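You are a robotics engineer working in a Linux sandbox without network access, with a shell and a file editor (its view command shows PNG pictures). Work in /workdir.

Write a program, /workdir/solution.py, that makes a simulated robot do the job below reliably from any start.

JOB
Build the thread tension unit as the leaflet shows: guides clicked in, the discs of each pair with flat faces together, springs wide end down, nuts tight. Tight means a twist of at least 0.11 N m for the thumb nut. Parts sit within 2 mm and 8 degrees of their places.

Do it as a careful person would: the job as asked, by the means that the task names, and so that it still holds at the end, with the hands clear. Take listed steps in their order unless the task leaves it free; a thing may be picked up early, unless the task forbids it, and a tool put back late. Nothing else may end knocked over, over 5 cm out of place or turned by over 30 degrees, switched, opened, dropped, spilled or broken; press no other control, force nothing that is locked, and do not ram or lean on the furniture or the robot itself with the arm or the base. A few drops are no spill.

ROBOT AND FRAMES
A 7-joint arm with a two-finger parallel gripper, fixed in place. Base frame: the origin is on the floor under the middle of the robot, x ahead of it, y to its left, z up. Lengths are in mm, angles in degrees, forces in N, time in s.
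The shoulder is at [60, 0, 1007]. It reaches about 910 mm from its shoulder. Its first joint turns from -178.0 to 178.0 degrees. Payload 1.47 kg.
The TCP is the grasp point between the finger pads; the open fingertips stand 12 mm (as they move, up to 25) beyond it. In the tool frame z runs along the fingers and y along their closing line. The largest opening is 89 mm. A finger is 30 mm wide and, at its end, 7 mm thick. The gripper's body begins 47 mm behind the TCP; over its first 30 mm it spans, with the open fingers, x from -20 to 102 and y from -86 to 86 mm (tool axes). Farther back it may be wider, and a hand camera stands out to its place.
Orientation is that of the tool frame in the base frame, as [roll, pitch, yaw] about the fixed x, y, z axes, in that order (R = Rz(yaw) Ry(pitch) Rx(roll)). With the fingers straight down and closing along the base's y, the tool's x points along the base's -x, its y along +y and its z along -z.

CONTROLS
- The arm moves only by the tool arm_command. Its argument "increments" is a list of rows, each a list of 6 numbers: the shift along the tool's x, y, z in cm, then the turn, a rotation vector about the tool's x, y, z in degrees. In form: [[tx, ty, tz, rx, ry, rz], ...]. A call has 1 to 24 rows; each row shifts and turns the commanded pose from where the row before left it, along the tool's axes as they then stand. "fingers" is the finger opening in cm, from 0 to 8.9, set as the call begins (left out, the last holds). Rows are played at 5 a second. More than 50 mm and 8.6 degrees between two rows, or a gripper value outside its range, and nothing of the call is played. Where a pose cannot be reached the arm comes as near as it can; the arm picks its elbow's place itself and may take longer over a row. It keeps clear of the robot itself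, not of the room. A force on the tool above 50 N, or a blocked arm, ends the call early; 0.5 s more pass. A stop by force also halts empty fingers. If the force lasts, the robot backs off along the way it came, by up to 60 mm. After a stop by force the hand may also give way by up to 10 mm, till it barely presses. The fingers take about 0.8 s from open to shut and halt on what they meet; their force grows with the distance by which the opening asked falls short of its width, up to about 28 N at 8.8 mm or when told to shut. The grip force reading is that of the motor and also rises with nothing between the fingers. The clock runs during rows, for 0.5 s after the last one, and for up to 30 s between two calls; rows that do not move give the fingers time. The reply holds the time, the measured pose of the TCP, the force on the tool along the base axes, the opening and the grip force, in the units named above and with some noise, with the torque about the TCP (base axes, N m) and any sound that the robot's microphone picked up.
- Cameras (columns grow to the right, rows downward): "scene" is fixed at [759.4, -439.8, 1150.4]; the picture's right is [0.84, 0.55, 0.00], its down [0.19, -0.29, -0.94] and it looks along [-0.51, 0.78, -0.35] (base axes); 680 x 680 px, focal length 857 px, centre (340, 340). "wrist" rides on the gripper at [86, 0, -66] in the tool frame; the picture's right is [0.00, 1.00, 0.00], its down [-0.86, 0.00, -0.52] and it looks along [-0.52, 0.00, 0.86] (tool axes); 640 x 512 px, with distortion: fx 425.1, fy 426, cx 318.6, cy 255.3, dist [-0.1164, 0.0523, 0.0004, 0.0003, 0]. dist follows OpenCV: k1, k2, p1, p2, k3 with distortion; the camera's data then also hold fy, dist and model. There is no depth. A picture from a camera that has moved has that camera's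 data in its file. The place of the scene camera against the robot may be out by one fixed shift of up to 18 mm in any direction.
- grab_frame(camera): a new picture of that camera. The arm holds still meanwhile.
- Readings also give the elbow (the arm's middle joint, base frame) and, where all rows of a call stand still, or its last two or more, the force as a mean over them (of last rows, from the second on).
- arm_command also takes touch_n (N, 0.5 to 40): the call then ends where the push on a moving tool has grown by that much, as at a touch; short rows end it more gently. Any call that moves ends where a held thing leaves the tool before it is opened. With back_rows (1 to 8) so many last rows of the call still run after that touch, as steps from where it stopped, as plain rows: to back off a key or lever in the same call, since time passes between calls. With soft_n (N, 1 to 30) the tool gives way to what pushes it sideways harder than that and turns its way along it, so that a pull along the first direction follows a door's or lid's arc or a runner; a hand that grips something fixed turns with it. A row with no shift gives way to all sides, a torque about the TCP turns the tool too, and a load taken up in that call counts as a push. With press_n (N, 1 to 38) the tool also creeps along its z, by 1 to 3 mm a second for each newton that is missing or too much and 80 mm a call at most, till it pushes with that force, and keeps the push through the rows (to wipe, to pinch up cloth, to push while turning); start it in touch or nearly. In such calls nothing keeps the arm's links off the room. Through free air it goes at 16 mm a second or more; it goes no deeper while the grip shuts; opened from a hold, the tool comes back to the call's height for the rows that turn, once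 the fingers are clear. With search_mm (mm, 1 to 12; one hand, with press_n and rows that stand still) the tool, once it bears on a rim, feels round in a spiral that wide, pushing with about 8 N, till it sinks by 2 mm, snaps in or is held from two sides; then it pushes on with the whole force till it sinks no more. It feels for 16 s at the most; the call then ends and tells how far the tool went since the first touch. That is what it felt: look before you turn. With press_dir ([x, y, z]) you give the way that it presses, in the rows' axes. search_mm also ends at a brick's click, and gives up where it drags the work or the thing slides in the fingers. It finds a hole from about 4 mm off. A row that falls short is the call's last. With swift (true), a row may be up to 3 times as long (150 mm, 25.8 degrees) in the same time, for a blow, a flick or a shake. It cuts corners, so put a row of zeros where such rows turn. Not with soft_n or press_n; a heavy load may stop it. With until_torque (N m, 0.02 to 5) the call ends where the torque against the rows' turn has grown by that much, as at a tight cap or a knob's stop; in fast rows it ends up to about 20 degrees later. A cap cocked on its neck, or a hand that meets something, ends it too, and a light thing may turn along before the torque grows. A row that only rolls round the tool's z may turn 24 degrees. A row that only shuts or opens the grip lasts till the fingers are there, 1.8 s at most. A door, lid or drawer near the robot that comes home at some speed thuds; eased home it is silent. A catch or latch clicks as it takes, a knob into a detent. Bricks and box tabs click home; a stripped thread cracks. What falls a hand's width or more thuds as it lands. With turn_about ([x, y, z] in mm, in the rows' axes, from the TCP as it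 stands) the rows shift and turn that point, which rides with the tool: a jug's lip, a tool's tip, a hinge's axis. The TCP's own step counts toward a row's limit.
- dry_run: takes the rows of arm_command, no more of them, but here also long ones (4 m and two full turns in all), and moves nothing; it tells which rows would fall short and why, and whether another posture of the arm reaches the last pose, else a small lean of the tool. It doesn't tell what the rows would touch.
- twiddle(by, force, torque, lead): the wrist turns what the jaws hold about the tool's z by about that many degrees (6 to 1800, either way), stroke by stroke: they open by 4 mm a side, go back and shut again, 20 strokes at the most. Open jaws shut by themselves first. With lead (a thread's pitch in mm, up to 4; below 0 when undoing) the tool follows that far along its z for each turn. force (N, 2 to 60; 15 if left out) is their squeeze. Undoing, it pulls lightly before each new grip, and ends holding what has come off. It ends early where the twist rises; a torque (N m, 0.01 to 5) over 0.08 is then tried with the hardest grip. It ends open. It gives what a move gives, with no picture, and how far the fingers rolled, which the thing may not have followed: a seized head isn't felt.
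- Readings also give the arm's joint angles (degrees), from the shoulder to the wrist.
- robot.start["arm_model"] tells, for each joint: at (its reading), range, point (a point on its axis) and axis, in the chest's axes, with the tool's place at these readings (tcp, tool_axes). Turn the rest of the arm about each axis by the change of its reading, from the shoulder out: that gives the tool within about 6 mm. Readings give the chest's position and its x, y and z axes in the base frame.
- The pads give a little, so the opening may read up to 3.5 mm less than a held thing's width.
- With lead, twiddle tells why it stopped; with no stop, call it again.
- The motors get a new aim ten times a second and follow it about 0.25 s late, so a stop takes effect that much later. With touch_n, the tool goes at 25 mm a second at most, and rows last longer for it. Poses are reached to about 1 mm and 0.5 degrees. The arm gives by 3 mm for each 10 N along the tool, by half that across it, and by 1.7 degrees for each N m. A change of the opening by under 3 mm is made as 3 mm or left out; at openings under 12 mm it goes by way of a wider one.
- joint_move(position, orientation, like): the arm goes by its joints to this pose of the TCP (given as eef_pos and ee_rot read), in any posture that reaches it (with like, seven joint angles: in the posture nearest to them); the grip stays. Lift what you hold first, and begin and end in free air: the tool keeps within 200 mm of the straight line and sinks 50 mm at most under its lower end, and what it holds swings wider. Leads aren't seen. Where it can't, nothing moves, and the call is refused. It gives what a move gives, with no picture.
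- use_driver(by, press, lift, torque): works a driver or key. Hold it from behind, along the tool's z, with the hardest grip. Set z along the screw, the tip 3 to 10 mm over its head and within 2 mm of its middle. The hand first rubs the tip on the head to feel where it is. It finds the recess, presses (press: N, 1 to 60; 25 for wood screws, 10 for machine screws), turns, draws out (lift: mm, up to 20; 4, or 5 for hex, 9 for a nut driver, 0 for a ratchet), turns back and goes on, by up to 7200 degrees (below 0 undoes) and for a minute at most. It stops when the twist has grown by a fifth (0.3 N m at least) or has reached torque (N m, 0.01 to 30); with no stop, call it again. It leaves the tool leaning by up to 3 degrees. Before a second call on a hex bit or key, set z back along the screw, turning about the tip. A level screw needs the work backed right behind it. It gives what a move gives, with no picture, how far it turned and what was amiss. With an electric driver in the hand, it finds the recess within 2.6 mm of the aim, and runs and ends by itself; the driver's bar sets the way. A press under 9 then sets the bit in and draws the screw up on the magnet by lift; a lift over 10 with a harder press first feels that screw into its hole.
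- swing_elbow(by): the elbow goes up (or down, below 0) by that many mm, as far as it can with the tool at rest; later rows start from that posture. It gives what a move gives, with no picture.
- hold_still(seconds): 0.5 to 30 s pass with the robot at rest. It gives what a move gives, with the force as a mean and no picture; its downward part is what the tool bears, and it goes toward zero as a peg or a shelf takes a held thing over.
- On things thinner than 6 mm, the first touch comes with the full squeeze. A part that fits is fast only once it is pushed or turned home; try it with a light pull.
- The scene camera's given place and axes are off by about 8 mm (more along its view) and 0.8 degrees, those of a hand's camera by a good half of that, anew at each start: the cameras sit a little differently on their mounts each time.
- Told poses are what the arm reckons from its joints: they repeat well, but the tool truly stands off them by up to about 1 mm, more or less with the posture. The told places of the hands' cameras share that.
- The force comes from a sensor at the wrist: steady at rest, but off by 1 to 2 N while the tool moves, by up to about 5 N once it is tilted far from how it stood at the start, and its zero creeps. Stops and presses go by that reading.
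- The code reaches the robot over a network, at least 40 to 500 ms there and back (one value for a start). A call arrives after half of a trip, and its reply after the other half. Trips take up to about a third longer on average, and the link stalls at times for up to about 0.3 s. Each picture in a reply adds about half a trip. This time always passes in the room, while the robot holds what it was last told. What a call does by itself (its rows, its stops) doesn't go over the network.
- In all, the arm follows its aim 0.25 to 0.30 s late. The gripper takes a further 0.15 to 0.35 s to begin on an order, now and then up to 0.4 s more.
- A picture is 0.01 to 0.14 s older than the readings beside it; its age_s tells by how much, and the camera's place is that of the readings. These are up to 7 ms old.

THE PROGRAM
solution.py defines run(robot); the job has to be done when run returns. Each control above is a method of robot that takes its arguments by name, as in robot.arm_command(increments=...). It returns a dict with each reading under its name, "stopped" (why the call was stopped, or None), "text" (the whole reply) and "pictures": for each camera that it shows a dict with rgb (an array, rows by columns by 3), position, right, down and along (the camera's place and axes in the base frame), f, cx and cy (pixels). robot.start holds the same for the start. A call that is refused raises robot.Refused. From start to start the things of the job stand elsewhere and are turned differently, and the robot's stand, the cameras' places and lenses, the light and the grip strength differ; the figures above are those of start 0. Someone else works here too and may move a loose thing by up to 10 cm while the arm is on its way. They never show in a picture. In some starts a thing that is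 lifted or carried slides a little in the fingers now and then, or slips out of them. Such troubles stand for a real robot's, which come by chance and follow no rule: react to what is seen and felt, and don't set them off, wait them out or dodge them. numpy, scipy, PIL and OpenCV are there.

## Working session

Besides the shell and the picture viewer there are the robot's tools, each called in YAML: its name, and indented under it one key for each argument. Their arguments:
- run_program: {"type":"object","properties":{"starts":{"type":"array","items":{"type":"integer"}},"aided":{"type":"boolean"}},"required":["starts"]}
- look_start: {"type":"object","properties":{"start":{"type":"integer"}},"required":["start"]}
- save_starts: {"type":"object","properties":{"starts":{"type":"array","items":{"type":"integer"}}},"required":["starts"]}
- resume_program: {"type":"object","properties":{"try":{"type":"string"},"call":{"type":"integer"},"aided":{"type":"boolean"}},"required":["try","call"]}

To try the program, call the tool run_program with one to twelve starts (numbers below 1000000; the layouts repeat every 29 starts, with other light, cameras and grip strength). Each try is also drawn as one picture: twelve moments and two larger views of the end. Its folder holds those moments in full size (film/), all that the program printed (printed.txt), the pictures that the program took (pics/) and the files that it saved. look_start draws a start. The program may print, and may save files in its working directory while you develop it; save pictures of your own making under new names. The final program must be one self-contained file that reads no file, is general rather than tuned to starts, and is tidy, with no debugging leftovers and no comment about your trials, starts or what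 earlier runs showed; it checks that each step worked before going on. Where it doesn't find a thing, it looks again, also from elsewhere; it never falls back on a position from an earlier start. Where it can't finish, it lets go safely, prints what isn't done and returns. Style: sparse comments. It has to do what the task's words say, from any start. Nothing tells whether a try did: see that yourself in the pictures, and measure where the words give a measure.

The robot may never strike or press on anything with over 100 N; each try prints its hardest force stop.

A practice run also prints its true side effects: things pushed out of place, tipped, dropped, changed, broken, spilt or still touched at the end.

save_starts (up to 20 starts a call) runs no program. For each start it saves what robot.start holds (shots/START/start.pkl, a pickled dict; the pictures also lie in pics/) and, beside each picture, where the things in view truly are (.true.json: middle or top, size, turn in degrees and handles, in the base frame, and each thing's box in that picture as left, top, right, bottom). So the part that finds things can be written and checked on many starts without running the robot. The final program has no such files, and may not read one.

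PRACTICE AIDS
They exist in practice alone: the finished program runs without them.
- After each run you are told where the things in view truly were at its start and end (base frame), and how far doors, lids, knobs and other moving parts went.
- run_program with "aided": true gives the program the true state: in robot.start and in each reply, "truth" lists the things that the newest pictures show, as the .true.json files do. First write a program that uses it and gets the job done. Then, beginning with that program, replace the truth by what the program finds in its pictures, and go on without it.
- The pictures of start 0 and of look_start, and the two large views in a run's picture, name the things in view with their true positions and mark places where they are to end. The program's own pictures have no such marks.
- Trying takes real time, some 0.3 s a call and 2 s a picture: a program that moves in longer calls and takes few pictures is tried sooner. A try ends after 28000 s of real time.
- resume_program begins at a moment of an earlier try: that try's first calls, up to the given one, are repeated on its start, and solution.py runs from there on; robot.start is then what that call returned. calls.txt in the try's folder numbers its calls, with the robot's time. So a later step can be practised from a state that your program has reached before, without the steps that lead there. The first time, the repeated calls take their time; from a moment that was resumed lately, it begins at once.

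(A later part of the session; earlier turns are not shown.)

```bash
cd /workdir && cat dev/p2_see.py dev/p3_survey.py
```

```text
# ---------------------------------------------------------------- pictures

@dataclass
class Mount:
    """The wrist camera in the tool frame."""
    p: np.ndarray
    R: np.ndarray
    zoom: float = 1.0

    def changed(self, x):
        return Mount(self.p + x[:3], self.R @ turned(x[3:6]), self.zoom * (1 + x[6] / 100))


def camera_axes(picture):
    return Rotation.from_matrix(np.c_[picture['right'], picture['down'], picture['along']]).as_matrix()


def ramp(value, low, high):
    return np.clip((value - low) / (high - low), 0, 1)


def sample(image, pixels, outside=0.0):
    pixels = np.asarray(pixels, np.float32)
    grid = pixels if pixels.ndim == 3 else pixels.reshape(1, -1, 2)
    values = cv2.remap(image, grid[..., 0], grid[..., 1], cv2.INTER_LINEAR, borderValue=(outside,) * 3)
    return values if pixels.ndim == 3 else values[0]


class View:
    """A picture, with the pose (p, R) of what carried the camera."""

    def __init__(self, picture, p, R, mount, opening=None):
        self.p, self.R, self.mount, self.opening = p, R, mount, opening
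        self.rgb = cv2.GaussianBlur(picture['rgb'].astype(np.float32), (0, 0), 0.7)
        self.focal = np.array([picture['f'], picture.get('fy', picture['f'])])
        self.middle = np.array([picture['cx'], picture['cy']])
        self.lens = np.array(picture.get('dist', np.zeros(5)), float)

    @property
    def eye(self):
        return self.p + self.R @ self.mount.p

    def to_tool(self, points):
        return (points - self.p) @ self.R

    def to_base(self, points):
        return points @ self.R.T + self.p

    def project(self, points):
        q = (self.to_tool(points) - self.mount.p) @ self.mount.R
        x, y = np.moveaxis(np.clip(q[..., :2] / np.maximum(q[..., 2:], 1e-3), -1.5, 1.5), -1, 0)
        k1, k2, p1, p2 = self.lens[:4]
        r = x * x + y * y
        gain = 1 + k1 * r + k2 * r * r
        bent = np.stack([x * gain + 2 * p1 * x * y + p2 * (r + 2 * x * x),
                         y * gain + 2 * p2 * x * y + p1 * (r + 2 * y * y)], -1)
        return bent * self.focal * self.mount.zoom + self.middle

    def clear(self, margin=3):
        """1 where the picture shows the room, 0 on the fingers and at its rim."""
        mask = np.zeros(self.rgb.shape[:2], np.float32)
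        mask[3:-3, 3:-3] = 1
        if self.opening is not None:
            y, z = self.opening / 2, fingertip(self.opening)
            for side in (1, -1):
                for inner, outer, back in ((0, 7, 0), (0, 15, 19), (2, 34, 36)):
                    corners = [(x, side * (y + out), z - up)
                               for x in (-15.5, 15.5) for out in (inner, outer) for up in (back, back + 35)]
                    hull = cv2.convexHull(self.project(self.to_base(np.array(corners))).round().astype(np.int32))
                    cv2.fillConvexPoly(mask, hull, 0)
                    cv2.polylines(mask, [hull], True, 0, max(1, 2 * margin))
        return mask

    @cached_property
    def tone(self):
        """Log brightness, red against green and blue against green, all measured against the green mat."""
        red, green, blue = np.moveaxis(np.log(self.rgb + 6), 2, 0)
        tone = np.dstack([green, red - green, blue - green])
        mat = (red + blue - 2 * green < -0.3) & (np.abs(red - blue + 0.18) < 0.32) & (green > 3.5)
        level = np.median(tone[mat], 0) if mat.sum() > 3000 else (4.5, -0.32, -0.16)
        return tone - np.float32(level) + np.float32([0, *MAT_TINT])

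    @cached_property
    def grain(self):
        """Strength and doubled direction of the edges, as a complex image."""
        root = np.sqrt(self.rgb + 6)
        gx, gy = (cv2.Sobel(root, -1, *order, scale=1 / 8) for order in ((1, 0), (0, 1)))
        doubled = ((gx + 1j * gy) ** 2).sum(2)
        doubled = doubled / (np.abs(doubled) + 0.15)
        pair = cv2.GaussianBlur(np.dstack([doubled.real, doubled.imag]).astype(np.float32), (0, 0), 1.0)
        return pair[..., 0] + 1j * pair[..., 1]

    def trace(self, edges, origin, axes):
        """Pixels and picture normals of edges (point, direction) that are given in a thing's own frame."""
        points = edges[:, :3] @ axes.T + origin
        pixels = self.project(points)
        along = self.project(points + 0.1 * edges[:, 3:] @ axes.T) - pixels + 1e-9
        return pixels, unit(along[:, ::-1] * [1, -1])

    def best_shift(self, pixels, normals, reach, clear):
        """The shift of an outline that lays it best on the picture's edges, and its score."""
        pad = reach + 1
        grain = np.pad(self.grain * clear, pad)
        total = np.zeros((2 * reach + 1,) * 2)
        height, width = clear.shape
        for (u, v), (a, b) in zip(pixels.round().astype(int), normals):
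            if 0 <= u < width and 0 <= v < height:
                total += (grain[v + 1:v + 2 * pad, u + 1:u + 2 * pad] * (a - 1j * b) ** 2).real
        row, column = np.unravel_index(total.argmax(), total.shape)
        return np.array([column, row]) - reach, total.max()

    def nearby_edges(self, pixels, normals, reach):
        """The sharpest step of colour along each normal, and whether there is one."""
        offsets = np.arange(-reach - 1, reach + 1.01, 0.5)
        profile = sample(self.rgb, pixels[:, None] + normals[:, None] * offsets[:, None])
        steps = np.linalg.norm(profile[:, 2:] - profile[:, :-2], axis=2)
        before, here, after = steps[:, :-2], steps[:, 1:-1], steps[:, 2:]
        offsets = offsets[2:-2]
        worth = here * (here >= before) * (here >= after) / (1 + 2 * (offsets / reach) ** 2)
        k, i = np.arange(len(pixels)), worth.argmax(1)
        before, here, after = before[k, i], here[k, i], after[k, i]
        offset = offsets[i] + 0.25 * (before - after) / np.minimum(before - 2 * here + after, -1e-6)
        return pixels + normals * np.clip(offset, -reach - 1, reach + 1)[:, None], worth[k, i] > 4


# ---------------------------------------------------------------- outlines

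def straight_edge(a, b, spacing=4.0):
    a, b = np.array(a, float), np.array(b, float)
    n = max(1, int(np.linalg.norm(b - a) / spacing))
    return np.c_[a + (b - a) * (np.arange(n)[:, None] + 0.5) / n, np.tile(unit(b - a), (n, 1))]


def oblong_edges(x0, x1, y0, y1, z, corner=3.0, spacing=4.0):
    return np.vstack([straight_edge((x0 + corner, y, z), (x1 - corner, y, z), spacing) for y in (y0, y1)] +
                     [straight_edge((x, y0 + corner, z), (x, y1 - corner, z), spacing / 2) for x in (x0, x1)])


def round_edge(centre, radius, n=None):
    n = n or int(10 + 2 * radius)
    angle = 2 * np.pi * np.arange(n) / n
    c, s, o = np.cos(angle), np.sin(angle), np.zeros(n)
    return np.c_[np.array(centre) + radius * np.c_[c, s, o], -s, c, o]


def turned_edges(profile, eye, bore=0.0):
    """The edges that the eye sees of a turned part, given by (z, radius) from its foot up."""
    z, r = np.array(profile, float).T
    edges = [round_edge((0, 0, height), radius) for height, radius in profile]
    if bore:
        edges.append(round_edge((0, 0, z[-1] if eye[2] > z[-1] else z[0]), bore))
    for k in np.flatnonzero(np.diff(z) > 1):
        slope = (r[k + 1] - r[k]) / (z[k + 1] - z[k])
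        cosine = (r[k] + slope * (eye[2] - z[k])) / max(np.hypot(*eye[:2]), 1e-6)
        if abs(cosine) < 1:
            for side in (1, -1):
                out = heading(bearing(eye) + side * np.degrees(np.arccos(cosine)))
                edges.append(straight_edge(r[k] * out + z[k] * UP, r[k + 1] * out + z[k + 1] * UP, 0.9))
    edges = np.vstack(edges)
    rays = edges[:, None, :3] + unit(eye - edges[:, None, :3]) * np.arange(0.6, 30, 0.6)[:, None]
    within = np.interp(rays[..., 2], z + 1e-6 * np.arange(len(z)), r, left=0, right=0) - 0.1
    return edges[~(np.linalg.norm(rays[..., :2], axis=2) < within).any(1)]


@dataclass
class Fit:
    x: np.ndarray
    support: float
    count: int


def fit_outline(views, shape, pose, guesses, search, spread=None, stage=None):
    """Lays a thing's edges on the pictures.

    shape(eye) gives the edges in the thing's frame and pose(x, view) that frame. The fit starts from the best of
    the guesses, looking `search` pixels round it, and x is held to that guess within `spread`. stage(x) is called
    before x is used. The support is the share of the outline in view that was found.
    """
    def outline(view, x):
        origin, axes = pose(x, view)
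        edges = shape((view.eye - origin) @ axes)
        return (edges, *view.trace(edges, origin, axes))

    def residuals(x):
        if stage:
            stage(x)
        out = []
        for view, (points, found, normals) in zip(views, matches):
            origin, axes = pose(x, view)
            out.append(((view.project(points @ axes.T + origin) - found) * normals).sum(1))
        return np.concatenate(out)

    masks = [view.clear() for view in views]
    trials = [[view.best_shift(*outline(view, np.array(guess, float))[1:], search, mask)
               for view, mask in zip(views, masks)] for guess in guesses]
    best = int(np.argmax([sum(score for _, score in trial) for trial in trials]))
    x = first = np.array(guesses[best], float)
    shifts = [shift for shift, _ in trials[best]]
    spread = np.full(len(x), 50.0) if spread is None else np.array(spread, float)
    for reach in (5.0, 3.5, 2.5, 2.0):
        matches, count = [], 0
        for view, shift in zip(views, shifts):
            edges, pixels, normals = outline(view, x)
            found, ok = view.nearby_edges(pixels + shift, normals, reach)
            shown = sample(view.clear(), pixels + shift) > 0.99
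            ok &= shown
            count += int(shown.sum())
            matches.append((edges[ok, :3], found[ok], normals[ok]))
        if sum(len(points) for points, _, _ in matches) < 4 * len(x):
            return Fit(x, 0.0, count)
        if np.any(shifts):
            x = least_squares(lambda x: np.r_[residuals(x), (x - first) / spread], x, loss='soft_l1').x
        x = least_squares(lambda x: np.r_[residuals(x), 0.3 * (x - first) / spread], x,
                          loss='cauchy', f_scale=reach / 5).x
        misses = np.abs(residuals(x))
        shifts = [np.zeros(2)] * len(views)
    return Fit(x, float((misses < 1).sum() / count), count)


# ---------------------------------------------------------------- the bench from above

def greenness(tone):
    return ramp(-tone[..., 1], 0.12, 0.22) * ramp(tone[..., 2] - tone[..., 1], 0.0, 0.08) * ramp(-tone[..., 2], -0.12, -0.04)


def woodiness(tone):
    return ramp(tone[..., 1] - tone[..., 2], 0.14, 0.24) * ramp(tone[..., 1], 0.02, 0.08)


def paleness(tone):
    tint = np.hypot(tone[..., 1], tone[..., 2] + 0.03)
    return ramp(-tint, -0.2, -0.1) * ramp(tone[..., 0], -0.2, 0.2)


class Plan:
    """A square map, on which pictures are laid as if they showed one level plane."""

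    def __init__(self, centre, half, cell):
        self.centre, self.cell = np.array([centre[0], centre[1], 0.0]), cell
        self.steps = np.arange(-int(half / cell), int(half / cell) + 1) * cell
        self.points = self.centre + np.dstack([*np.meshgrid(self.steps, self.steps), np.zeros((len(self.steps),) * 2)])

    def index(self, points):
        return (np.asarray(points)[..., :2] - self.centre[:2] - self.steps[0]) / self.cell

    def behind(self, boxes, eye, z):
        """The cells at height z that the boxes hide from the eye."""
        hidden = np.zeros(self.points.shape[:2], np.uint8)
        for box in boxes:
            points = box.centre + (np.mgrid[-1:2:2, -1:2:2, -1:1:9j].reshape(3, -1).T * box.half) @ box.axes.T
            points = points[(points[:, 2] < eye[2] - 15)]
            if len(points) and points[:, 2].max() > z:
                points[:, 2] = np.maximum(points[:, 2], z)
                cast = eye + (points - eye) * (eye[2] - z) / (eye[2] - points[:, 2:])
                cv2.fillConvexPoly(hidden, cv2.convexHull(self.index(cast).round().astype(np.int32)), 1)
        return hidden > 0

    def lay(self, views, z, margin=3, boxes=()):
        """The tone of each cell, from the view that looks most squarely at it, and whether any saw it."""
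        points = self.points + z * UP
        tone, best = np.zeros(points.shape, np.float32), np.zeros(points.shape[:2])
        for view in views:
            pixels = view.project(points)
            worth = (sample(view.clear(margin), pixels) > 0.99) / np.linalg.norm(points - view.eye, axis=2)
            worth[self.behind(boxes, view.eye, z)] = 0
            blur = 0.4 * self.cell * view.focal[0] / (view.eye[2] - z)
            tone[worth > best] = sample(cv2.GaussianBlur(view.tone, (0, 0), blur), pixels)[worth > best]
            best = np.maximum(best, worth)
        return tone, best > 0

    def match(self, image, fields, angles, allowed):
        """Best place and angle of a pattern of fields (x, y, length, width, weight), and its score."""
        size, best = image.shape[::-1], (-np.inf, None, None)
        for angle in angles:
            turn = cv2.getRotationMatrix2D(tuple(self.index(self.centre)), float(angle), 1.0)
            upright = cv2.warpAffine(image.astype(np.float32), turn, size)
            score = 0
            for x, y, length, width, weight in fields:
                mean = cv2.blur(upright, tuple(2 * int(side / self.cell / 2) + 1 for side in (length, width)))
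                score = score + weight * np.roll(mean, (-round(y / self.cell), -round(x / self.cell)), (0, 1))
            score[cv2.warpAffine(allowed.astype(np.uint8), turn, size) == 0] = -9
            row, column = np.unravel_index(score.argmax(), score.shape)
            if score[row, column] > best[0]:
                place = self.centre + turned([0, 0, angle]) @ [self.steps[column], self.steps[row], 0]
                best = (float(score[row, column]), place, float(angle))
        return best

    def match_oblong(self, image, length, width, allowed):
        inner, outer = length * width, (length + 30) * (width + 30)
        fields = [(0, 0, length, width, outer / (outer - inner)),
                  (0, 0, length + 30, width + 30, -outer / (outer - inner))]
        angle = self.match(image, fields, np.arange(0, 180, 6), allowed)[2]
        return self.match(image, fields, angle + np.arange(-4, 4.1), allowed)

    def near(self, boxes, distance, z=TABLE + 5):
        if not boxes:
            return np.zeros(self.points.shape[:2], bool)
        return box_distance(self.points.reshape(-1, 3) + z * UP, boxes).reshape(self.points.shape[:2]) < distance


def find_mat(plan, tone, seen, shoulder):
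    """The mat as a flat box whose x points away from the robot."""
    green = cv2.morphologyEx(((greenness(tone) > 0.5) & seen).astype(np.uint8), cv2.MORPH_OPEN, np.ones((3, 3)))
    count, labels, stats, _ = cv2.connectedComponentsWithStats(green)
    large = [k for k in range(1, count) if stats[k, cv2.CC_STAT_AREA] * plan.cell ** 2 > 3000]
    if not large:
        raise Trouble('the mat is not in sight')
    centre, (a, b), angle = cv2.minAreaRect(plan.points[np.isin(labels, large)][:, :2].astype(np.float32))
    away = bearing(np.r_[centre, 0] - shoulder)
    yaw, depth, width = min(((angle + 90 * k, *((b, a) if k % 2 else (a, b))) for k in range(4)),
                            key=lambda option: abs(wrap(option[0] - away)))
    hidden = max(0.0, 480 - depth)
    return upright_box(np.r_[centre, 0] + heading(yaw) * hidden / 2, yaw, depth + hidden, width, TABLE + 1)


def find_leaflet(plan, tone, seen, mat):
    """The leaning board and the stand behind it."""
    green = greenness(tone) * seen
    image = ramp(-np.hypot(tone[..., 1], tone[..., 2] + 0.05), -0.22, -0.12) * seen - green
    fields = [(13, 0, 22, 410, 1.0), (-13, 0, 22, 420, -1.0), (3, 235, 26, 26, -0.2), (3, -235, 26, 26, -0.2)]
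    allowed = plan.near([mat], 10) & ((plan.points - mat.centre) @ mat.axes[:, 0] > -120)
    yaw = plan.match(image, fields, bearing(mat.axes[:, 0]) + np.arange(-45, 46, 3), allowed)[2]
    score, foot, yaw = plan.match(image, fields, yaw + np.arange(-2, 2.1), allowed)
    if score < 1.0:
        raise Trouble('the leaflet is not in sight')
    axes = turned([0, 0, yaw]) @ turned([0, 18, 0])
    board = Box(foot + TABLE * UP + axes @ [10, 0, 155], axes, np.array([12, 218, 162.0]))
    return [board, upright_box(foot + 110 * heading(yaw), yaw, 200, 436, TABLE + 30),
            upright_box(foot + 160 * heading(yaw), yaw, 130, 436, TABLE + 300)]


def find_surroundings(plan, tone, seen, mat):
    """Beyond each side of the mat stands either a wall or another bench with low things on it."""
    yaw, (depth, width, _) = bearing(mat.axes[:, 0]), 2 * mat.half
    boxes = [upright_box(mat.centre + mat.axes @ [depth / 2 + 270, 0, 0], yaw, 400, 3000, 2500)]
    for side in (1, -1):
        strip = upright_box(mat.centre + mat.axes @ [0, side * (width / 2 + 50), 0], yaw, depth, 50, TABLE + 10)
        cells = plan.near([strip], 1) & seen
        if cells.any() and np.mean(tone[cells][:, 2] > 0.15) > 0.4:
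            boxes.append(upright_box(mat.centre + mat.axes @ [0, side * (width / 2 + 245), 0], yaw, depth, 400, 785))
            boxes.append(upright_box(mat.centre + mat.axes @ [0, side * (width / 2 + 345), 0], yaw, depth, 400, 850))
            boxes.append(upright_box(mat.centre + mat.axes @ [depth / 4, side * (width / 2 + 330), 0], yaw,
                                     depth / 2, 400, 1040))
        else:
            boxes.append(upright_box(mat.centre + mat.axes @ [0, side * (width / 2 + 270), 0], yaw, 3000, 400, 2500))
    return boxes
```

```bash
cd /workdir && cat dev/p4_things.py
```

```text
# ---------------------------------------------------------------- the kit

@dataclass(frozen=True)
class Kind:
    """A turned part, the way up that it is fitted. Heights count from its foot.

    rims: (height, radius) of its edges. grip: where the fingertips hold it. peg: its foot over the table while it
    is on its peg. seat, release: its foot over the block's plate when fitted and when let go.
    """
    name: str
    width: float
    height: float
    rims: tuple
    bore: float = 0.0
    grip: float = 0.0
    peg: float = 21.0
    seat: float = 0.0
    release: float = 0.0

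    def edges(self, eye):
        return turned_edges(self.rims, eye, self.bore)


GUIDE = Kind('guide', 14, 24, ((0, 1.8), (1.2, 3), (7, 3), (7, 7), (10, 7), (12, 4), (14.2, 4), (16, 7), (23.7, 7)),
             seat=-7.0)
FELT = Kind('felt washer', 18, 5, ((0.2, 8.85), (4.8, 8.8)), 3.4, grip=-1.0, release=2.5)
LOWER = Kind('lower disc', 30, 5, ((0, 14.8), (1.5, 15)), grip=-2.5, peg=18.0, seat=2.2, release=4.5)
UPPER = Kind('upper disc', 30, 5, ((3.2, 14.8), (4.8, 15)), grip=0.0, seat=7.2, release=9.0)
COLLAR = Kind('brass collar', 18.6, 5, ((0.2, 9.3), (4.9, 9.1)), 3.4, grip=-1.0, seat=9.2, release=15.0)
SPRING = Kind('cone spring', 20, 15, ((1.3, 9.4), (15, 5.8)), grip=-2.0, seat=14.2, release=16.5)
STOP = Kind('stop washer', 18, 4, ((0, 8.8), (3.6, 8.8)), 3.4, grip=-1.5, seat=29.0, release=31.0)
NUT = Kind('thumb nut', 24, 14, ((3.6, 11.7), (13.8, 11.6)), 3.3, grip=2.0, seat=33.0)
STACK = (FELT, LOWER, UPPER, COLLAR, SPRING, STOP, NUT)

PLATE, POST_TOP, POST_X, HOLE_X = TABLE + 35.6, TABLE + 80, 31.0, 68.0
BOARD_ORDERS = (((UPPER, NUT, LOWER, SPRING), (STOP, FELT, COLLAR, None)),
                ((None, UPPER, NUT, LOWER), (STOP, SPRING, FELT, COLLAR)))


def likeness(kind, tone):
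    """How well each colour suits a kind of part, from 0 to 1."""
    red, blue = tone[..., 1], tone[..., 2]
    if kind is FELT:
        return ramp(red, 0.3, 0.5) * ramp(blue, -0.35, -0.2)
    if kind is STOP:
        return ramp(blue, 0.15, 0.3)
    if kind is COLLAR:
        return ramp(-blue, 0.3, 0.45) * ramp(-red, -0.55, -0.4) * ramp(-blue - 2 * red, -0.1, 0.05)
    if kind is NUT:
        return ramp(-blue - 2 * red, 0.0, 0.08) * ramp(-blue, 0.1, 0.18) * ramp(red, -0.1, -0.03)
    return paleness(tone) if kind is GUIDE else ramp(-np.hypot(red, blue), -0.2, -0.1)


def shifted(edges, by):
    return edges + np.r_[by, 0, 0, 0]


class Fixture:
    """A thing that stands flat on the table; its frame has its origin there."""

    def __init__(self, place, yaw):
        self.x = np.array([place[0], place[1], yaw])

    @staticmethod
    def pose(x, view=None):
        return np.array([x[0], x[1], TABLE]), turned([0, 0, x[2]])

    @property
    def yaw(self):
        return self.x[2]

    def at(self, x, y, z):
        origin, axes = self.pose(self.x)
        return origin + axes @ [x, y, z - TABLE]

    def box(self, x, y, length, width, top):
        return upright_box(self.at(x, y, TABLE), self.yaw, length, width, top)


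class Block(Fixture):
    def __init__(self, place, yaw):
        super().__init__(place, yaw)
        self.guides = set()
        self.stacks = {1: [], -1: []}

    def post(self, side, z=POST_TOP):
        return self.at(side * POST_X, 0, z)

    def hole(self, side, z=PLATE):
        return self.at(side * HOLE_X, 0, z)

    def stack_top(self, side):
        return PLATE + max([kind.seat + kind.height for kind in self.stacks[side]], default=0)

    def edges(self, eye):
        edges = [oblong_edges(-82, 82, -31, 24, PLATE - TABLE)]
        for side in (1, -1):
            if side not in self.guides:
                edges.append(round_edge((side * HOLE_X, 0, PLATE - TABLE), 3.4, 20))
            foot, top = np.array([side * POST_X, 0, self.stack_top(side) - TABLE + 4]), POST_TOP - TABLE
            if foot[2] < top - 5:
                post = turned_edges(((0, 3), (top - foot[2] - 1, 3), (top - foot[2], 2)), eye - foot)
                upright, tip = post[:, 5] > 0.5, post[:, 2] == top - foot[2]
                edges.append(shifted(np.r_[post[upright][::4], post[tip]], foot))
        return np.vstack(edges)

    def boxes(self):
        boxes = [self.box(0, 0, 170, 64, PLATE)]
        boxes += [self.box(side * HOLE_X, 0, 14, 14, PLATE + 18.5) for side in self.guides]
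        for side, stack in self.stacks.items():
            boxes.append(self.box(side * POST_X, 0, 6, 6, POST_TOP))
            boxes += [self.box(side * POST_X, 0, kind.width, kind.width, PLATE + kind.seat + kind.height)
                      for kind in stack]
        return boxes


class Board(Fixture):
    """A peg board; 'parts' tells what is still on which peg."""
    LENGTH, WIDTH, TOP = 215.0, 115.0, TABLE + 11

    def __init__(self, place, yaw, order):
        super().__init__(place, yaw)
        self.parts = {(55 * i - 82.5, 60 * j - 30.0): kind for j, row in enumerate(order) for i, kind in enumerate(row)}

    def edges(self, eye):
        edges = [oblong_edges(-self.LENGTH / 2, self.LENGTH / 2, -self.WIDTH / 2, self.WIDTH / 2, self.TOP - TABLE)]
        for peg, kind in self.parts.items():
            if kind:
                foot = np.array([*peg, kind.peg])
                edges.append(shifted(turned_edges(kind.rims, eye - foot, kind.bore if kind is NUT else 0), foot))
        return np.vstack(edges)

    def boxes(self):
        boxes = [self.box(0, 0, self.LENGTH, self.WIDTH, self.TOP)]
        for peg, kind in self.parts.items():
            width, top = (kind.width, max(kind.peg + kind.height, 28)) if kind else (12, 28)
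            boxes.append(self.box(*peg, width, width, TABLE + top))
        return boxes


def find_boards(plan, views, allowed):
    """The two peg boards, each with the order of parts that its colours show."""
    tone, seen = plan.lay(views, Board.TOP, 30)
    wood = woodiness(tone) * seen
    boards = []
    for _ in range(2):
        score, place, yaw = plan.match_oblong(wood, Board.LENGTH, Board.WIDTH, allowed)
        if score < 0.5:
            raise Trouble('a peg board is not in sight')
        near = Plan(place, 140, 1.5)
        tone, _ = near.lay(views, TABLE + 25, 30)
        colours = {kind: cv2.dilate(cv2.blur(likeness(kind, tone), (7, 7)), np.ones((11, 11)))
                   for kind in (FELT, STOP, COLLAR)}
        options = [Board(place, yaw + turn, order) for turn in (0, 180) for order in BOARD_ORDERS]
        scores = [sum(sample(colours[kind], near.index(board.at(*peg, TABLE)))[0]
                      for peg, kind in board.parts.items() if kind in colours) for board in options]
        if max(scores) < 1.2:
            raise Trouble('the parts on a peg board are not recognised')
        boards.append(options[int(np.argmax(scores))])
        allowed = allowed & ~plan.near(boards[-1].boxes()[:1], 40)
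    return boards


def find_block(plan, views, allowed):
    tone, seen = plan.lay(views, PLATE, 30)
    score, place, yaw = plan.match_oblong(paleness(tone) * seen, 164, 55, allowed)
    if score < 0.5:
        raise Trouble('the block is not in sight')
    return Block(place, yaw)


def spots(plan, image, size, allowed, least):
    """Places where the image holds a patch of about this size, the clearest first."""
    image = image.astype(np.float32)
    sigma = 0.3 * size / plan.cell
    blur = cv2.GaussianBlur(image, (0, 0), sigma)
    xy = np.gradient(np.gradient(blur, axis=0), axis=1)
    xx, yy = (np.gradient(np.gradient(blur, axis=k), axis=k) for k in (1, 0))
    roundness = -sigma ** 2 * ((xx + yy) / 2 + np.hypot((xx - yy) / 2, xy))
    peaks = (roundness == cv2.dilate(roundness, np.ones((2 * int(2 * sigma) + 1,) * 2))) & (roundness > least) & allowed
    order = np.argsort(-roundness[peaks])
    return plan.points[peaks][order], roundness[peaks][order]


def axes_along(yaw, pitch):
    """A frame whose z has this heading and rise."""
    return turned([0, 0, yaw]) @ turned([0, 90 - pitch, 0])


@dataclass
class Loose:
    """A part that rests on a level floor. x: its middle, and the heading and rise of its axis from foot to top."""
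    kind: Kind
    floor: float
    x: np.ndarray = None

    def pose(self, x, view=None):
        axes = axes_along(x[2], x[3])
        z, r = np.array(self.kind.rims).T
        lowest = ((z - self.kind.height / 2) * axes[2, 2] - r * np.hypot(*axes[:2, 2])).min()
        return np.array([x[0], x[1], self.floor - lowest]) - axes[:, 2] * self.kind.height / 2, axes

    def along(self, height):
        foot, axes = self.pose(self.x)
        return foot + height * axes[:, 2]

    @property
    def centre(self):
        return self.along(self.kind.height / 2)

    def box(self):
        return Box(self.centre, self.pose(self.x)[1], np.array([self.kind.width] * 2 + [self.kind.height]) / 2)


def colour_share(kind, view, foot, axes):
    """How much of a part, at this pose, shows the colour of its kind."""
    z, r = np.array(kind.rims).T
    points = np.vstack([round_edge((0, 0, h), 0.75 * np.interp(h, z, r), 10)[:, :3]
                        for h in np.linspace(z[0], z[-1], 7)[1:-1]])
    pixels = view.project(points @ axes.T + foot)
    shown = sample(view.clear(1), pixels) > 0.99
    return float(likeness(kind, sample(view.tone, pixels[shown])).mean()) if shown.sum() > 5 else 0.0


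@dataclass
class Held:
    """A part between the fingers. x: the tool's x and z of its middle, and its turn about the tool's y."""
    kind: Kind
    x: np.ndarray

    def in_tool(self, x):
        axes = turned([0, 180 + x[2], 0])
        return np.array([x[0], 0, x[1]]) - axes[:, 2] * self.kind.height / 2, axes

    def pose(self, x, view):
        foot, axes = self.in_tool(x)
        return view.to_base(foot), view.R @ axes

    def upright(self, foot, yaw):
        """The hand pose at which the part stands upright with its foot there."""
        tilt = -wrap(self.x[2])
        return Hand(foot - hand_axes(yaw, tilt) @ self.in_tool(self.x)[0], yaw, tilt)


@dataclass
class Pinch:
    """A way to take a loose part: by the spot at this height of its axis, which comes to the tool's x = across."""
    height: float
    width: float
    opening: float
    turn: float
    tilt: float = 0.0
    across: float = 0.0

    def depth(self, part):
        """How far the spot lies behind the fingertips when these are just over the floor."""
        sine, cosine = np.sin(np.radians(self.tilt)), np.cos(np.radians(self.tilt))
        return (part.along(self.height)[2] - part.floor - 1 - (15 * np.sign(self.tilt) + self.across) * sine) / cosine

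    def hand(self, part):
        R = hand_axes(part.x[2] + self.turn, self.tilt)
        p = part.along(self.height) - R @ [self.across, 0, fingertip(self.width) - self.depth(part)]
        return Hand(p, part.x[2] + self.turn, self.tilt, self.opening)


BY_THE_HEAD = [Pinch(21.0, 14, opening, 180, 50, -9) for opening in (26, 20)]
```

```bash
cd /workdir && cat dev/p5_job.py; cat dev/dbg.py
```

```text
# ---------------------------------------------------------------- the job

class Job:
    def __init__(self, robot):
        self.robot = robot
        self.arm = Arm(robot, self.obstacles)
        wrist = robot.start['pictures']['wrist']
        self.mount = Mount(self.arm.R.T @ (wrist['position'] - self.arm.p), self.arm.R.T @ camera_axes(wrist))
        self.scenery, self.leaflet, self.boards, self.block, self.mat = [], [], [], None, None
        self.survey_views, self.sighted, self.last_seen = [], [], []

    def fixtures(self):
        return self.boards + [self.block] if self.block else []

    def obstacles(self):
        robot = upright_box(self.arm.chain.shoulder, 0, 150, 150, 1100)
        boxes = [robot] + self.scenery + self.leaflet + [box for thing in self.fixtures() for box in thing.boxes()]
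        return boxes + [upright_box(place, 0, 26, 26, TABLE + 15) for place in self.sighted]

    # ------------------------------------------------------------ looking

    def look(self):
        picture = self.robot.grab_frame(camera='wrist')['pictures']['wrist']
        return View(picture, self.arm.p, self.arm.R, self.mount, self.arm.opening)

    def look_at(self, point, distance=170.0, turns=(0, 45, -45, 90, -90, 135, -135, 180), tilts=(25, 40, 5)):
        goals = []
        for farther, turn, tilt in product((0, 60, 140), turns, tilts):
            yaw = self.arm.azimuth(point) + turn
            offset = self.mount.p + self.mount.R @ [0, -0.05, 1] * (distance + farther)
            goals.append(Hand(point - hand_axes(yaw, tilt) @ offset, yaw, tilt, 89))
        self.arm.travel(goals, clearance=15)
        return self.look()

    def bench_azimuth(self):
        picture = self.robot.start['pictures']['scene']
        view = View(picture, np.array(picture['position']), camera_axes(picture), Mount(np.zeros(3), np.eye(3)))
        plan = Plan(np.zeros(2), 900, 6.0)
        tone, seen = plan.lay([view], TABLE)
        green = (greenness(tone) > 0.5) & seen
        if green.sum() < 200:
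            raise Trouble('the mat is not in sight')
        return self.arm.azimuth(plan.points[green].mean(0))

    def survey(self, turns=(-36, 0, 36), reach=450.0):
        self.survey_views = []
        for turn in turns:
            yaw = self.azimuth + turn
            self.arm.travel([Hand(self.arm.chain.shoulder + r * heading(yaw) + 83 * UP, yaw, 35, 89)
                             for r in (reach, reach - 40, reach - 80)])
            self.survey_views.append(self.look())

    def map_bench(self):
        views, shoulder = self.survey_views, self.arm.chain.shoulder
        plan = Plan(shoulder + 450 * heading(self.azimuth), 600, 3.0)
        tone, seen = plan.lay(views, TABLE, 30)
        self.mat = find_mat(plan, tone, seen, shoulder)
        self.leaflet = find_leaflet(plan, tone, seen, self.mat)
        self.scenery = find_surroundings(plan, tone, seen, self.mat)
        allowed = plan.near([self.mat], 10) & ~plan.near(self.leaflet[:2], 20)
        self.boards = find_boards(plan, views, allowed)
        return find_block(plan, views, allowed)

    def calibrate(self):
        """Finds how the wrist camera truly sits, from pictures of the block taken all round it."""
        arm, views = self.arm, []
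        azimuth = arm.azimuth(self.block.at(0, 0, TABLE))
        for along, turn, tilt, z in ((0, 0, 10, 930), (50, -30, 20, 875), (-50, -75, 0, 870), (50, -160, 0, 870),
                                     (-30, -20, -25, 885), (50, 75, 0, 870), (-50, 150, 0, 870), (0, 100, 25, 875)):
            with suppress(NoWay):
                arm.travel([Hand(self.block.at(along, 0, z + higher), azimuth + turn * share, tilt * share, 89)
                            for higher in (0, 40) for share in (1, 0.8, 0.6)], clearance=15)
                views.append(self.look())
        if len(views) < 4:
            raise Trouble('there is no room to look at the block')
        told, views = self.mount, views + self.survey_views[1:2]

        def stage(x):
            for view in views:
                view.mount = told.changed(x[3:])

        guesses = [[*self.block.x[:2], self.block.yaw + turn + more] + [0] * 7
                   for turn in (0, 180) for more in (-1.5, 0, 1.5)]
        fit = fit_outline(views, self.block.edges, Fixture.pose, guesses, 50, [20, 20, 5, 5, 5, 5, .3, .3, .3, .1], stage)
        if fit.support < 0.6:
            raise Trouble('the block does not look as it should')
        self.block.x, self.mount = fit.x[:3], told.changed(fit.x[3:])
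        for view in self.survey_views:
            view.mount = self.mount

    def refit(self, fixture, views, search=12):
        """Measures a fixture's place anew; False if it is not about where it was."""
        guesses = [fixture.x + [0, 0, turn] for turn in (0, -1.5, 1.5)]
        fit = fit_outline(views, fixture.edges, Fixture.pose, guesses, search, [3, 3, 0.3])
        if fit.support > 0.4 and fit.count > 40:
            fixture.x = fit.x
            return True
        return False

    def get_bearings(self):
        self.azimuth = self.bench_azimuth()
        self.scenery = [upright_box(self.arm.chain.shoulder + 1050 * heading(self.azimuth), self.azimuth, 1000, 2000, 1040)]
        self.arm.straighten()
        self.survey()
        self.block = self.map_bench()
        self.calibrate()
        self.map_bench()
        for board in self.boards:
            self.refit(board, self.survey_views)
        self.sighted = list(self.candidates(GUIDE, self.survey_views, self.mat.centre, 480)[:2])

    def floors(self):
        """The level surfaces on which a part can lie: (height, box or None for the table)."""
        return [(TABLE, None)] + [(box.centre[2] + box.half[2], box) for box in (f.boxes()[0] for f in self.fixtures())]

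    def floor_at(self, place):
        inside = [z for z, box in self.floors() if box is None or box_distance(np.r_[place[:2], TABLE + 5][None], [box]) < 0]
        return max(inside)

    def candidates(self, kind, views, centre, half):
        """Places where a loose part of this kind seems to lie, the likeliest first."""
        plan = Plan(centre, half, 2.0)
        boxes = self.leaflet + self.block.boxes() + [box for board in self.boards for box in board.boxes()[1:]]
        tone, seen = plan.lay(views, TABLE + 7, 8, boxes)
        allowed = seen & plan.near([self.mat], 25) & ~plan.near([board.boxes()[0] for board in self.boards], -4)
        return spots(plan, ramp(paleness(tone) * tone[..., 0], 0, 0.6) * seen, 17, allowed, 0.06)[0]

    def recognise(self, kind, view, place):
        """The loose part at about this place, or None."""
        part = Loose(kind, self.floor_at(place))
        guesses = [[*place[:2], yaw, 0] for yaw in range(0, 360, 15)]
        fit = fit_outline([view], kind.edges, part.pose, guesses, 30, [20, 20, 20, 3])
        if fit.support < 0.7:
            guesses = [[*place[:2], yaw, pitch] for yaw in range(0, 360, 15) for pitch in (-25, 25)]
            fit = max(fit, fit_outline([view], kind.edges, part.pose, guesses, 30, [20, 20, 20, 20]),
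                      key=lambda fit: fit.support)
        part.x = fit.x
        if fit.support > 0.5 and fit.count > 80 and colour_share(kind, view, *part.pose(part.x)) > 0.4:
            return part
        return None

    def seek(self, kind, hints):
        """Finds a loose part: near the hints first, then all over the bench."""
        for sweep in range(3):
            for hint in hints:
                view = self.look_at(np.r_[hint[:2], TABLE + 7])
                places = self.candidates(kind, [view], hint, 130)[:4]
                for place in sorted(places, key=lambda place: np.linalg.norm((place - hint)[:2])):
                    if np.linalg.norm(place[:2] - hint[:2]) > 45:
                        view = self.look_at(np.r_[place[:2], TABLE + 7])
                    part = self.recognise(kind, view, place)
                    if part:
                        self.sighted = [p for p in self.sighted
                                        if min(np.linalg.norm((p - q)[:2]) for q in (hint, place)) > 25]
                        return part
            if sweep < 2:
                self.survey(*(((-36, 0, 36), 450.0), ((-50, -18, 18, 50), 400.0))[sweep])
                hints = self.candidates(kind, self.survey_views, self.mat.centre, 480)[:5]
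        raise Trouble(f'a {kind.name} is not to be found')

    # ------------------------------------------------------------ handling

    def grip(self, kind, width, foot, axis):
        """Shuts the fingers on a part whose pose is known, and tells how it then lies in the hand."""
        arm = self.arm
        if abs(arm.fingers(0) - width) > 3:
            arm.fingers(width + 8)
            raise Trouble(f'the fingers missed the {kind.name}')
        middle, axis = (foot + axis * kind.height / 2 - arm.p) @ arm.R, axis @ arm.R
        return Held(kind, np.array([middle[0], middle[2], np.degrees(np.arctan2(-axis[0], -axis[2]))]))

    def measure_held(self, held, view):
        """Sees where the part is in the fingers; its distance from the camera is taken to be as it was."""
        sight = unit(held.x[:2] - self.mount.p[[0, 2]])
        across = np.array([sight[1], -sight[0]])
        x = lambda change: held.x + np.r_[change[0] * across, change[1]]
        fit = fit_outline([view], held.kind.edges, lambda change, view: held.pose(x(change), view),
                          [[0, 0]], 16, [5, 1.0])
        return fit

    def pick_loose(self, part, pinches):
        """Picks a loose part up by the first of the pinches that the arm can do."""
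        arm = self.arm
        pinch = pinches[arm.travel([pinch.hand(part) for pinch in pinches], lift=30)]
        fit = fit_outline([self.look()], part.kind.edges, part.pose, [part.x], 14, [3, 3, 3, 0.01])
        if fit.support < 0.45:
            raise Trouble(f'the {part.kind.name} is no longer where it was')
        part.x = fit.x
        hand = pinch.hand(part)
        arm.move(hand.p + 7 * UP, hand.R, rest=2)
        if arm.feel(hand.p, 4) and arm.p[2] > hand.p[2] + 2:
            raise Trouble(f'the fingers cannot get down to the {part.kind.name}')
        held = self.grip(part.kind, pinch.width, part.along(0), part.pose(part.x)[1][:, 2])
        arm.move(arm.aim + 35 * UP, rest=2)
        return held, pinch

    def plain_pinches(self, part):
        """Ways to pick up a lying guide, the most upright and most centred first."""
        def cost(pinch):
            away = abs(wrap(part.x[2] + pinch.turn - self.arm.azimuth(part.centre)))
            return (4 * (pinch.width > 14) + abs(pinch.tilt) / 8 + abs(pinch.across) / 3 + away / 90 +
                    15 / (pinch.opening - pinch.width))

        pinches = [Pinch(height, width, width + gap, turn, tilt, across)
                   for height, width, turn in ((16, 14, 0), (16, 14, 180), (12, 24, 90), (12, 24, -90))
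                   for tilt, across, gap in product((0, 15, -15, 30, -30, 45), (0, 5, -5, 10, -10, 13, -13), (12, 5))]
        return sorted((pinch for pinch in pinches if pinch.depth(part) > 3), key=cost)

    def lay_out(self, part):
        """Moves a guide to a free place, turned so that the hand can come at it from its head."""
        arm = self.arm
        _, pinch = self.pick_loose(part, self.plain_pinches(part))
        cells = Plan(self.mat.centre, 380, 20.0).points.reshape(-1, 3)
        cells = cells[(np.abs((cells - self.mat.centre) @ self.mat.axes)[:, :2] < self.mat.half[:2] - 50).all(1)]
        reach = np.linalg.norm((cells - arm.chain.shoulder)[:, :2], axis=1)
        worth = np.minimum(box_distance(cells + (TABLE + 10) * UP, self.obstacles()), 80) - 0.1 * np.abs(reach - 450)
        for cell, turn in product(cells[np.argsort(-worth)[:25]], (0, 40, -40, 80, -80, 120, -120)):
            laid = Loose(GUIDE, TABLE, np.array([*cell[:2], arm.azimuth(cell) + 180 + turn, 0]))
            down = pinch.hand(Loose(GUIDE, TABLE, np.r_[laid.x[:3], part.x[3]])).raised(0.5)
            if arm.room(down) > 10 and arm.route(BY_THE_HEAD[0].hand(laid), 30, 10, ask=False):
                with suppress(NoWay):
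                    arm.travel([replace(down, opening=None)], lift=30, rest=0)
                    arm.move(down.p + 8 * UP, rest=1)
                    arm.feel(down.p, 3)
                    arm.fingers(arm.opening + 10)
                    arm.move(arm.aim + 35 * UP)
                    return laid.centre
        raise Trouble('there is no free place for a guide')

    def take_guide(self):
        """Takes a guide by its head with the hand leaning over, so that a quarter turn stands it up."""
        hints = self.last_seen or self.sighted[:1]
        for _ in range(4):
            part = self.seek(GUIDE, hints)
            self.last_seen = [part.centre]
            if abs(part.x[3]) < 8:
                part.x[3] = 0
                with suppress(NoWay):
                    return self.pick_loose(part, BY_THE_HEAD)[0]
            hints = [self.lay_out(part)]
        raise Trouble('a guide does not lie so that it can be taken')

    def lower_onto(self, hand, enough, force):
        """Feels the held part into its hole or onto its post, from the hand's pose at which the two first meet."""
        arm, place, yaw, R = self.arm, hand.p, hand.yaw, hand.R
        for x, y in PROBES:
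            spot = place + turned([0, 0, yaw]) @ [x, y, 0]
            arm.move(spot + 2.5 * UP, R, rest=3)
            if np.linalg.norm((arm.p - spot)[:2]) > 0.5:
                arm.move(spot + 6 * UP)
                arm.move(spot + 2.5 * UP, rest=3)
            for radius in (0, 0.9, 1.6):
                if radius:
                    centre = np.r_[spot[:2], arm.p[2] - 1.4]
                    arm.send([(centre + radius * heading(angle), R) for angle in range(0, 451, 45)] + [(centre, R)], 1)
                    if arm.p[2] > centre[2] + 0.7:
                        continue
                arm.feel(spot - (enough + 1.2) * UP, force, step=0.8)
                if place[2] - arm.p[2] > enough:
                    return place[2] - arm.p[2]
            arm.move(np.r_[arm.aim[:2], max(arm.p[2], place[2]) + 4])
        raise Trouble('the part does not go in')

    def come_over(self, goals, lift):
        """Takes the hand over the best of these poses: one with room round it, and with the least turn of the wrist."""
        arm, boxes = self.arm, self.obstacles()
        goals = sorted(goals, key=lambda goal: abs(wrap(goal.yaw - arm.azimuth(goal.p))) / 60 - min(arm.room(goal, boxes), 12))
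        return goals[arm.travel(goals, lift)]

    def fit_guide(self, side):
        arm, block = self.arm, self.block
        held = self.take_guide()
        self.measure_held(held, self.look())
        goals = [held.upright(block.hole(side, PLATE + 2), yaw) for yaw in range(0, 360, 15)]
        yaw = self.come_over([goal for goal in goals if arm.room(replace(goal, opening=24)) > 5], 28).yaw
        view = self.look()
        if not self.refit(block, [view]):
            raise Trouble('the block is no longer where it was')
        self.measure_held(held, view)
        self.lower_onto(held.upright(block.hole(side), yaw), 1.6, 4)
        arm.fingers(24)
        arm.move(arm.aim + 35 * UP)
        block.guides.add(side)
        self.last_seen = []
        self.click(side)

    def seated(self, kind, view, foot):
        """How far over its seat a part sits, or None if it is not seen there."""
        pose = lambda x, view: (foot + x[0] * UP, np.eye(3))
        fit = fit_outline([view], kind.edges, pose, [[z] for z in range(-2, 8)], 0)
        return fit.x[0] if fit.support > 0.35 else None

    def click(self, side):
        arm, block = self.arm, self.block
        home = block.hole(side, PLATE + 17 + fingertip(0))
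        self.come_over([Hand(home + 12 * UP, block.yaw + turn, 0, 0) for turn in range(0, 360, 45)], 24)
        self.seated(GUIDE, self.look(), block.hole(side, PLATE - 7))
        arm.move(home + 9 * UP, rest=1)
        if not arm.feel(home - 3 * UP, 3, step=1.5):
            raise Trouble('there is no guide in the hole')
        for force in (15, 26, 38):
            arm.send([], rest=6, press_n=force)
            if arm.heard:
                break
        arm.move(np.r_[arm.p[:2], home[2] + 36], rest=2)
        self.seated(GUIDE, self.look(), block.hole(side, PLATE - 7))

    def take_from_peg(self, kind):
        arm = self.arm
        board, peg = next((board, peg) for board in self.boards for peg in board.parts if board.parts[peg] is kind)

        def place():
            return board.at(*peg, TABLE + kind.peg + kind.grip + fingertip(kind.width))

        board.parts[peg] = None
        try:
            self.come_over([Hand(place(), board.yaw + turn, 0, kind.width + 10) for turn in range(0, 360, 30)], 30)
        finally:
            board.parts[peg] = kind
        view = self.look()
        if not self.refit(board, [view]):
            raise Trouble('a peg board is no longer where it was')
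        foot = board.at(*peg, TABLE + kind.peg)
        self.seated(kind, view, foot)
        arm.move(place() + (kind.height - kind.grip + 3) * UP, rest=2)
        if arm.feel(place(), 5, step=3) and arm.p[2] > place()[2] + 1.5:
            raise Trouble(f'the fingers cannot get down to the {kind.name}')
        held = self.grip(kind, kind.width, foot, UP)
        held.x[2] = 0
        board.parts[peg] = None
        arm.move(arm.aim + 12 * UP, step=4)
        arm.move(arm.aim + 23 * UP, rest=2)
        return held

    def fit_part(self, kind, side):
        arm, block = self.arm, self.block
        held = self.take_from_peg(kind)
        self.measure_held(held, self.look())
        lowest = POST_TOP if kind is NUT else PLATE + kind.release
        goals = [held.upright(block.post(side, lowest + 12), block.yaw + turn)
                 for turn in (0, 180, 30, -30, 150, -150, 60, -60, 120, -120)]
        yaw = self.come_over(goals, POST_TOP + 8 - lowest).yaw
        view = self.look()
        if not self.refit(block, [view]):
            raise Trouble('the block is no longer where it was')
        self.measure_held(held, view)
        hand = held.upright(block.post(side), yaw)
        if kind is NUT:
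            arm.move(hand.p + 2.5 * UP, rest=3)
            arm.feel(hand.p - 6 * UP, 4, step=0.8)
            self.screw()
        else:
            self.lower_onto(hand, 7 if kind is LOWER else 4, 5.5)
            bottom = hand.p[2] - (POST_TOP - lowest)
            for _ in range(3):
                if not arm.feel(np.r_[arm.aim[:2], bottom], 6, step=2.5) or arm.p[2] < bottom + 3:
                    break
                arm.send([], rest=3)
            arm.fingers(kind.width + 8)
        arm.move(np.r_[arm.aim[:2], POST_TOP + 45], rest=2)
        self.seated(kind, self.look(), block.post(side, PLATE + kind.seat))
        block.stacks[side].append(kind)

    def screw(self):
        for _ in range(5):
            self.arm.take(self.robot.twiddle(by=1800, force=15, torque=0.16, lead=2.0), anew=True)
            if self.arm.reply['stopped']:
                return
        raise Trouble('a nut does not get tight')

    def get_clear(self):
        self.arm.move(self.arm.aim + 30 * UP, step=15, rest=2)

    def persist(self, step, *arguments):
        for attempts_left in range(4, -1, -1):
            try:
                return step(*arguments)
            except Trouble:
                if not attempts_left or 5 < self.arm.opening and self.arm.reply['gripper_force'] > 15:
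                    raise
                self.get_clear()

    def build(self):
        self.get_bearings()
        for side in (1, -1):
            self.persist(self.fit_guide, side)
        for kind in STACK:
            for side in (1, -1):
                self.persist(self.fit_part, kind, side)


PROBES = [(0, 0), (2.5, 0), (-2.5, 0), (0, 2), (0, -2), (5, 0), (-5, 0)]


def run(robot):
    job = Job(robot)
    try:
        job.build()
    except Trouble as trouble:
        print('Not done:', trouble)
    job.arm.move(job.arm.aim + 80 * UP)


import pickle as _pk, sys as _sys, time as _time, traceback as _tb
_LOG = []; _OUT = open('trace.txt', 'w'); _S = {}
np.set_printoptions(precision=2, suppress=True, linewidth=200)
def _say(*a): print(*a, file=_OUT, flush=True)
def _who(n=3): return "<".join(_sys._getframe(k).f_code.co_name for k in (n - 1, n))
class _Robot:
    def __init__(s, r): s._r = r; s.n = 0; s.start = r.start; s.Refused = r.Refused
    def __getattr__(s, k):
        f = getattr(s._r, k)
        def call(**kw):
            r = f(**kw); s.n += 1; s.last = r
            if k == 'grab_frame': return r
            if k == 'dry_run':
                if any(c.isdigit() for c in r['text']) or not _S.get('dry'): _say('  dry', r['text'][:150])
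                _S['dry'] = 1; return r
            if k == 'joint_move': _say('  joint_move')
            special = {q: v for q, v in kw.items() if q in ('touch_n', 'press_n', 'search_mm', 'soft_n', 'by', 'until_torque')}
            extra = {q: v for q, v in r.items() if q not in ('pictures', 'truth', 'text', 'eef_pos', 'ee_rot', 'contact_force', 'ft_torque', 'gripper_width', 'gripper_force', 'joint angles', 'elbow', 'chest position', 'chest axes', 'stopped', 'mean force', 'clock', 'stops so far') and not q.startswith(('joints allow', 'stopped in'))}
            if special or r['stopped'] or extra or 'mean force' in r and 'fingers' not in kw and not np.any(np.abs(kw['increments']) > 1e-9) and len(kw['increments']) > 1:
                st = r['stopped'] or ''
                _say(f'  #{s.n} {k[:3]}', special, r['eef_pos'], 'F', r.get('mean force', r['contact_force']), 'w', r['gripper_width'], 'TOUCH' if 'as much as was asked' in st else st, extra or '')
            return r
        return call
_look = Job.look
def _look2(self):
    v = _look(self); r = self.robot.last; p = r['pictures']['wrist']; tag = _who(3)
    _LOG.append(dict(name=tag, call=self.robot.n, pic={k: q for k, q in p.items() if k != 'rgb'}, p=v.p, R=v.R, opening=v.opening, truth=r.get('truth'), clock=self.arm.reply['clock'], mount=(self.mount.p, self.mount.R, self.mount.zoom),
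                     block=None if self.block is None else (self.block.x.copy(), set(self.block.guides), {k: [q.name for q in s] for k, s in self.block.stacks.items()}),
                     boards=[(b.x.copy(), {k: q and q.name for k, q in b.parts.items()}) for b in self.boards], held=_S.get('held')))
    _pk.dump(_LOG, open('log.pkl', 'wb'))
    _say(f'#{self.robot.n} pic{len(_LOG) - 1} {tag}', v.p, np.round(hand_angles(v.R)), 'w', v.opening, 't', round(self.arm.reply['clock']))
    return v
Job.look = _look2
_fit = fit_outline
def fit_outline(*a, **k):
    f = _fit(*a, **k); _say('   fit', _sys._getframe(1).f_code.co_name, f.x, round(f.support, 2), f.count); return f
def _wrap(name):
    f = getattr(Job, name)
    def g(self, *a, **k):
        if name.startswith('fit_'): _say('==', name, [getattr(q, 'name', q) for q in a], 'call', self.robot.n)
        try: r = f(self, *a, **k)
        except Trouble as t: _say('  TROUBLE in', name, t); raise
        if isinstance(r, Held): _S['held'] = (r.kind.name, r.x.copy()); _say('   held', name, r.kind.name, r.x)
        elif name == 'lower_onto': _say('   lowered', a[0].p, round(r, 1))
        return r
    setattr(Job, name, g)
for _n in ('fit_guide', 'fit_part', 'grip', 'lower_onto', 'lay_out', 'seek', 'click'):
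    if hasattr(Job, _n): _wrap(_n)
_run = run
def run(robot):
    try: _run(_Robot(robot))
    except Exception: _say(_tb.format_exc()); raise
```

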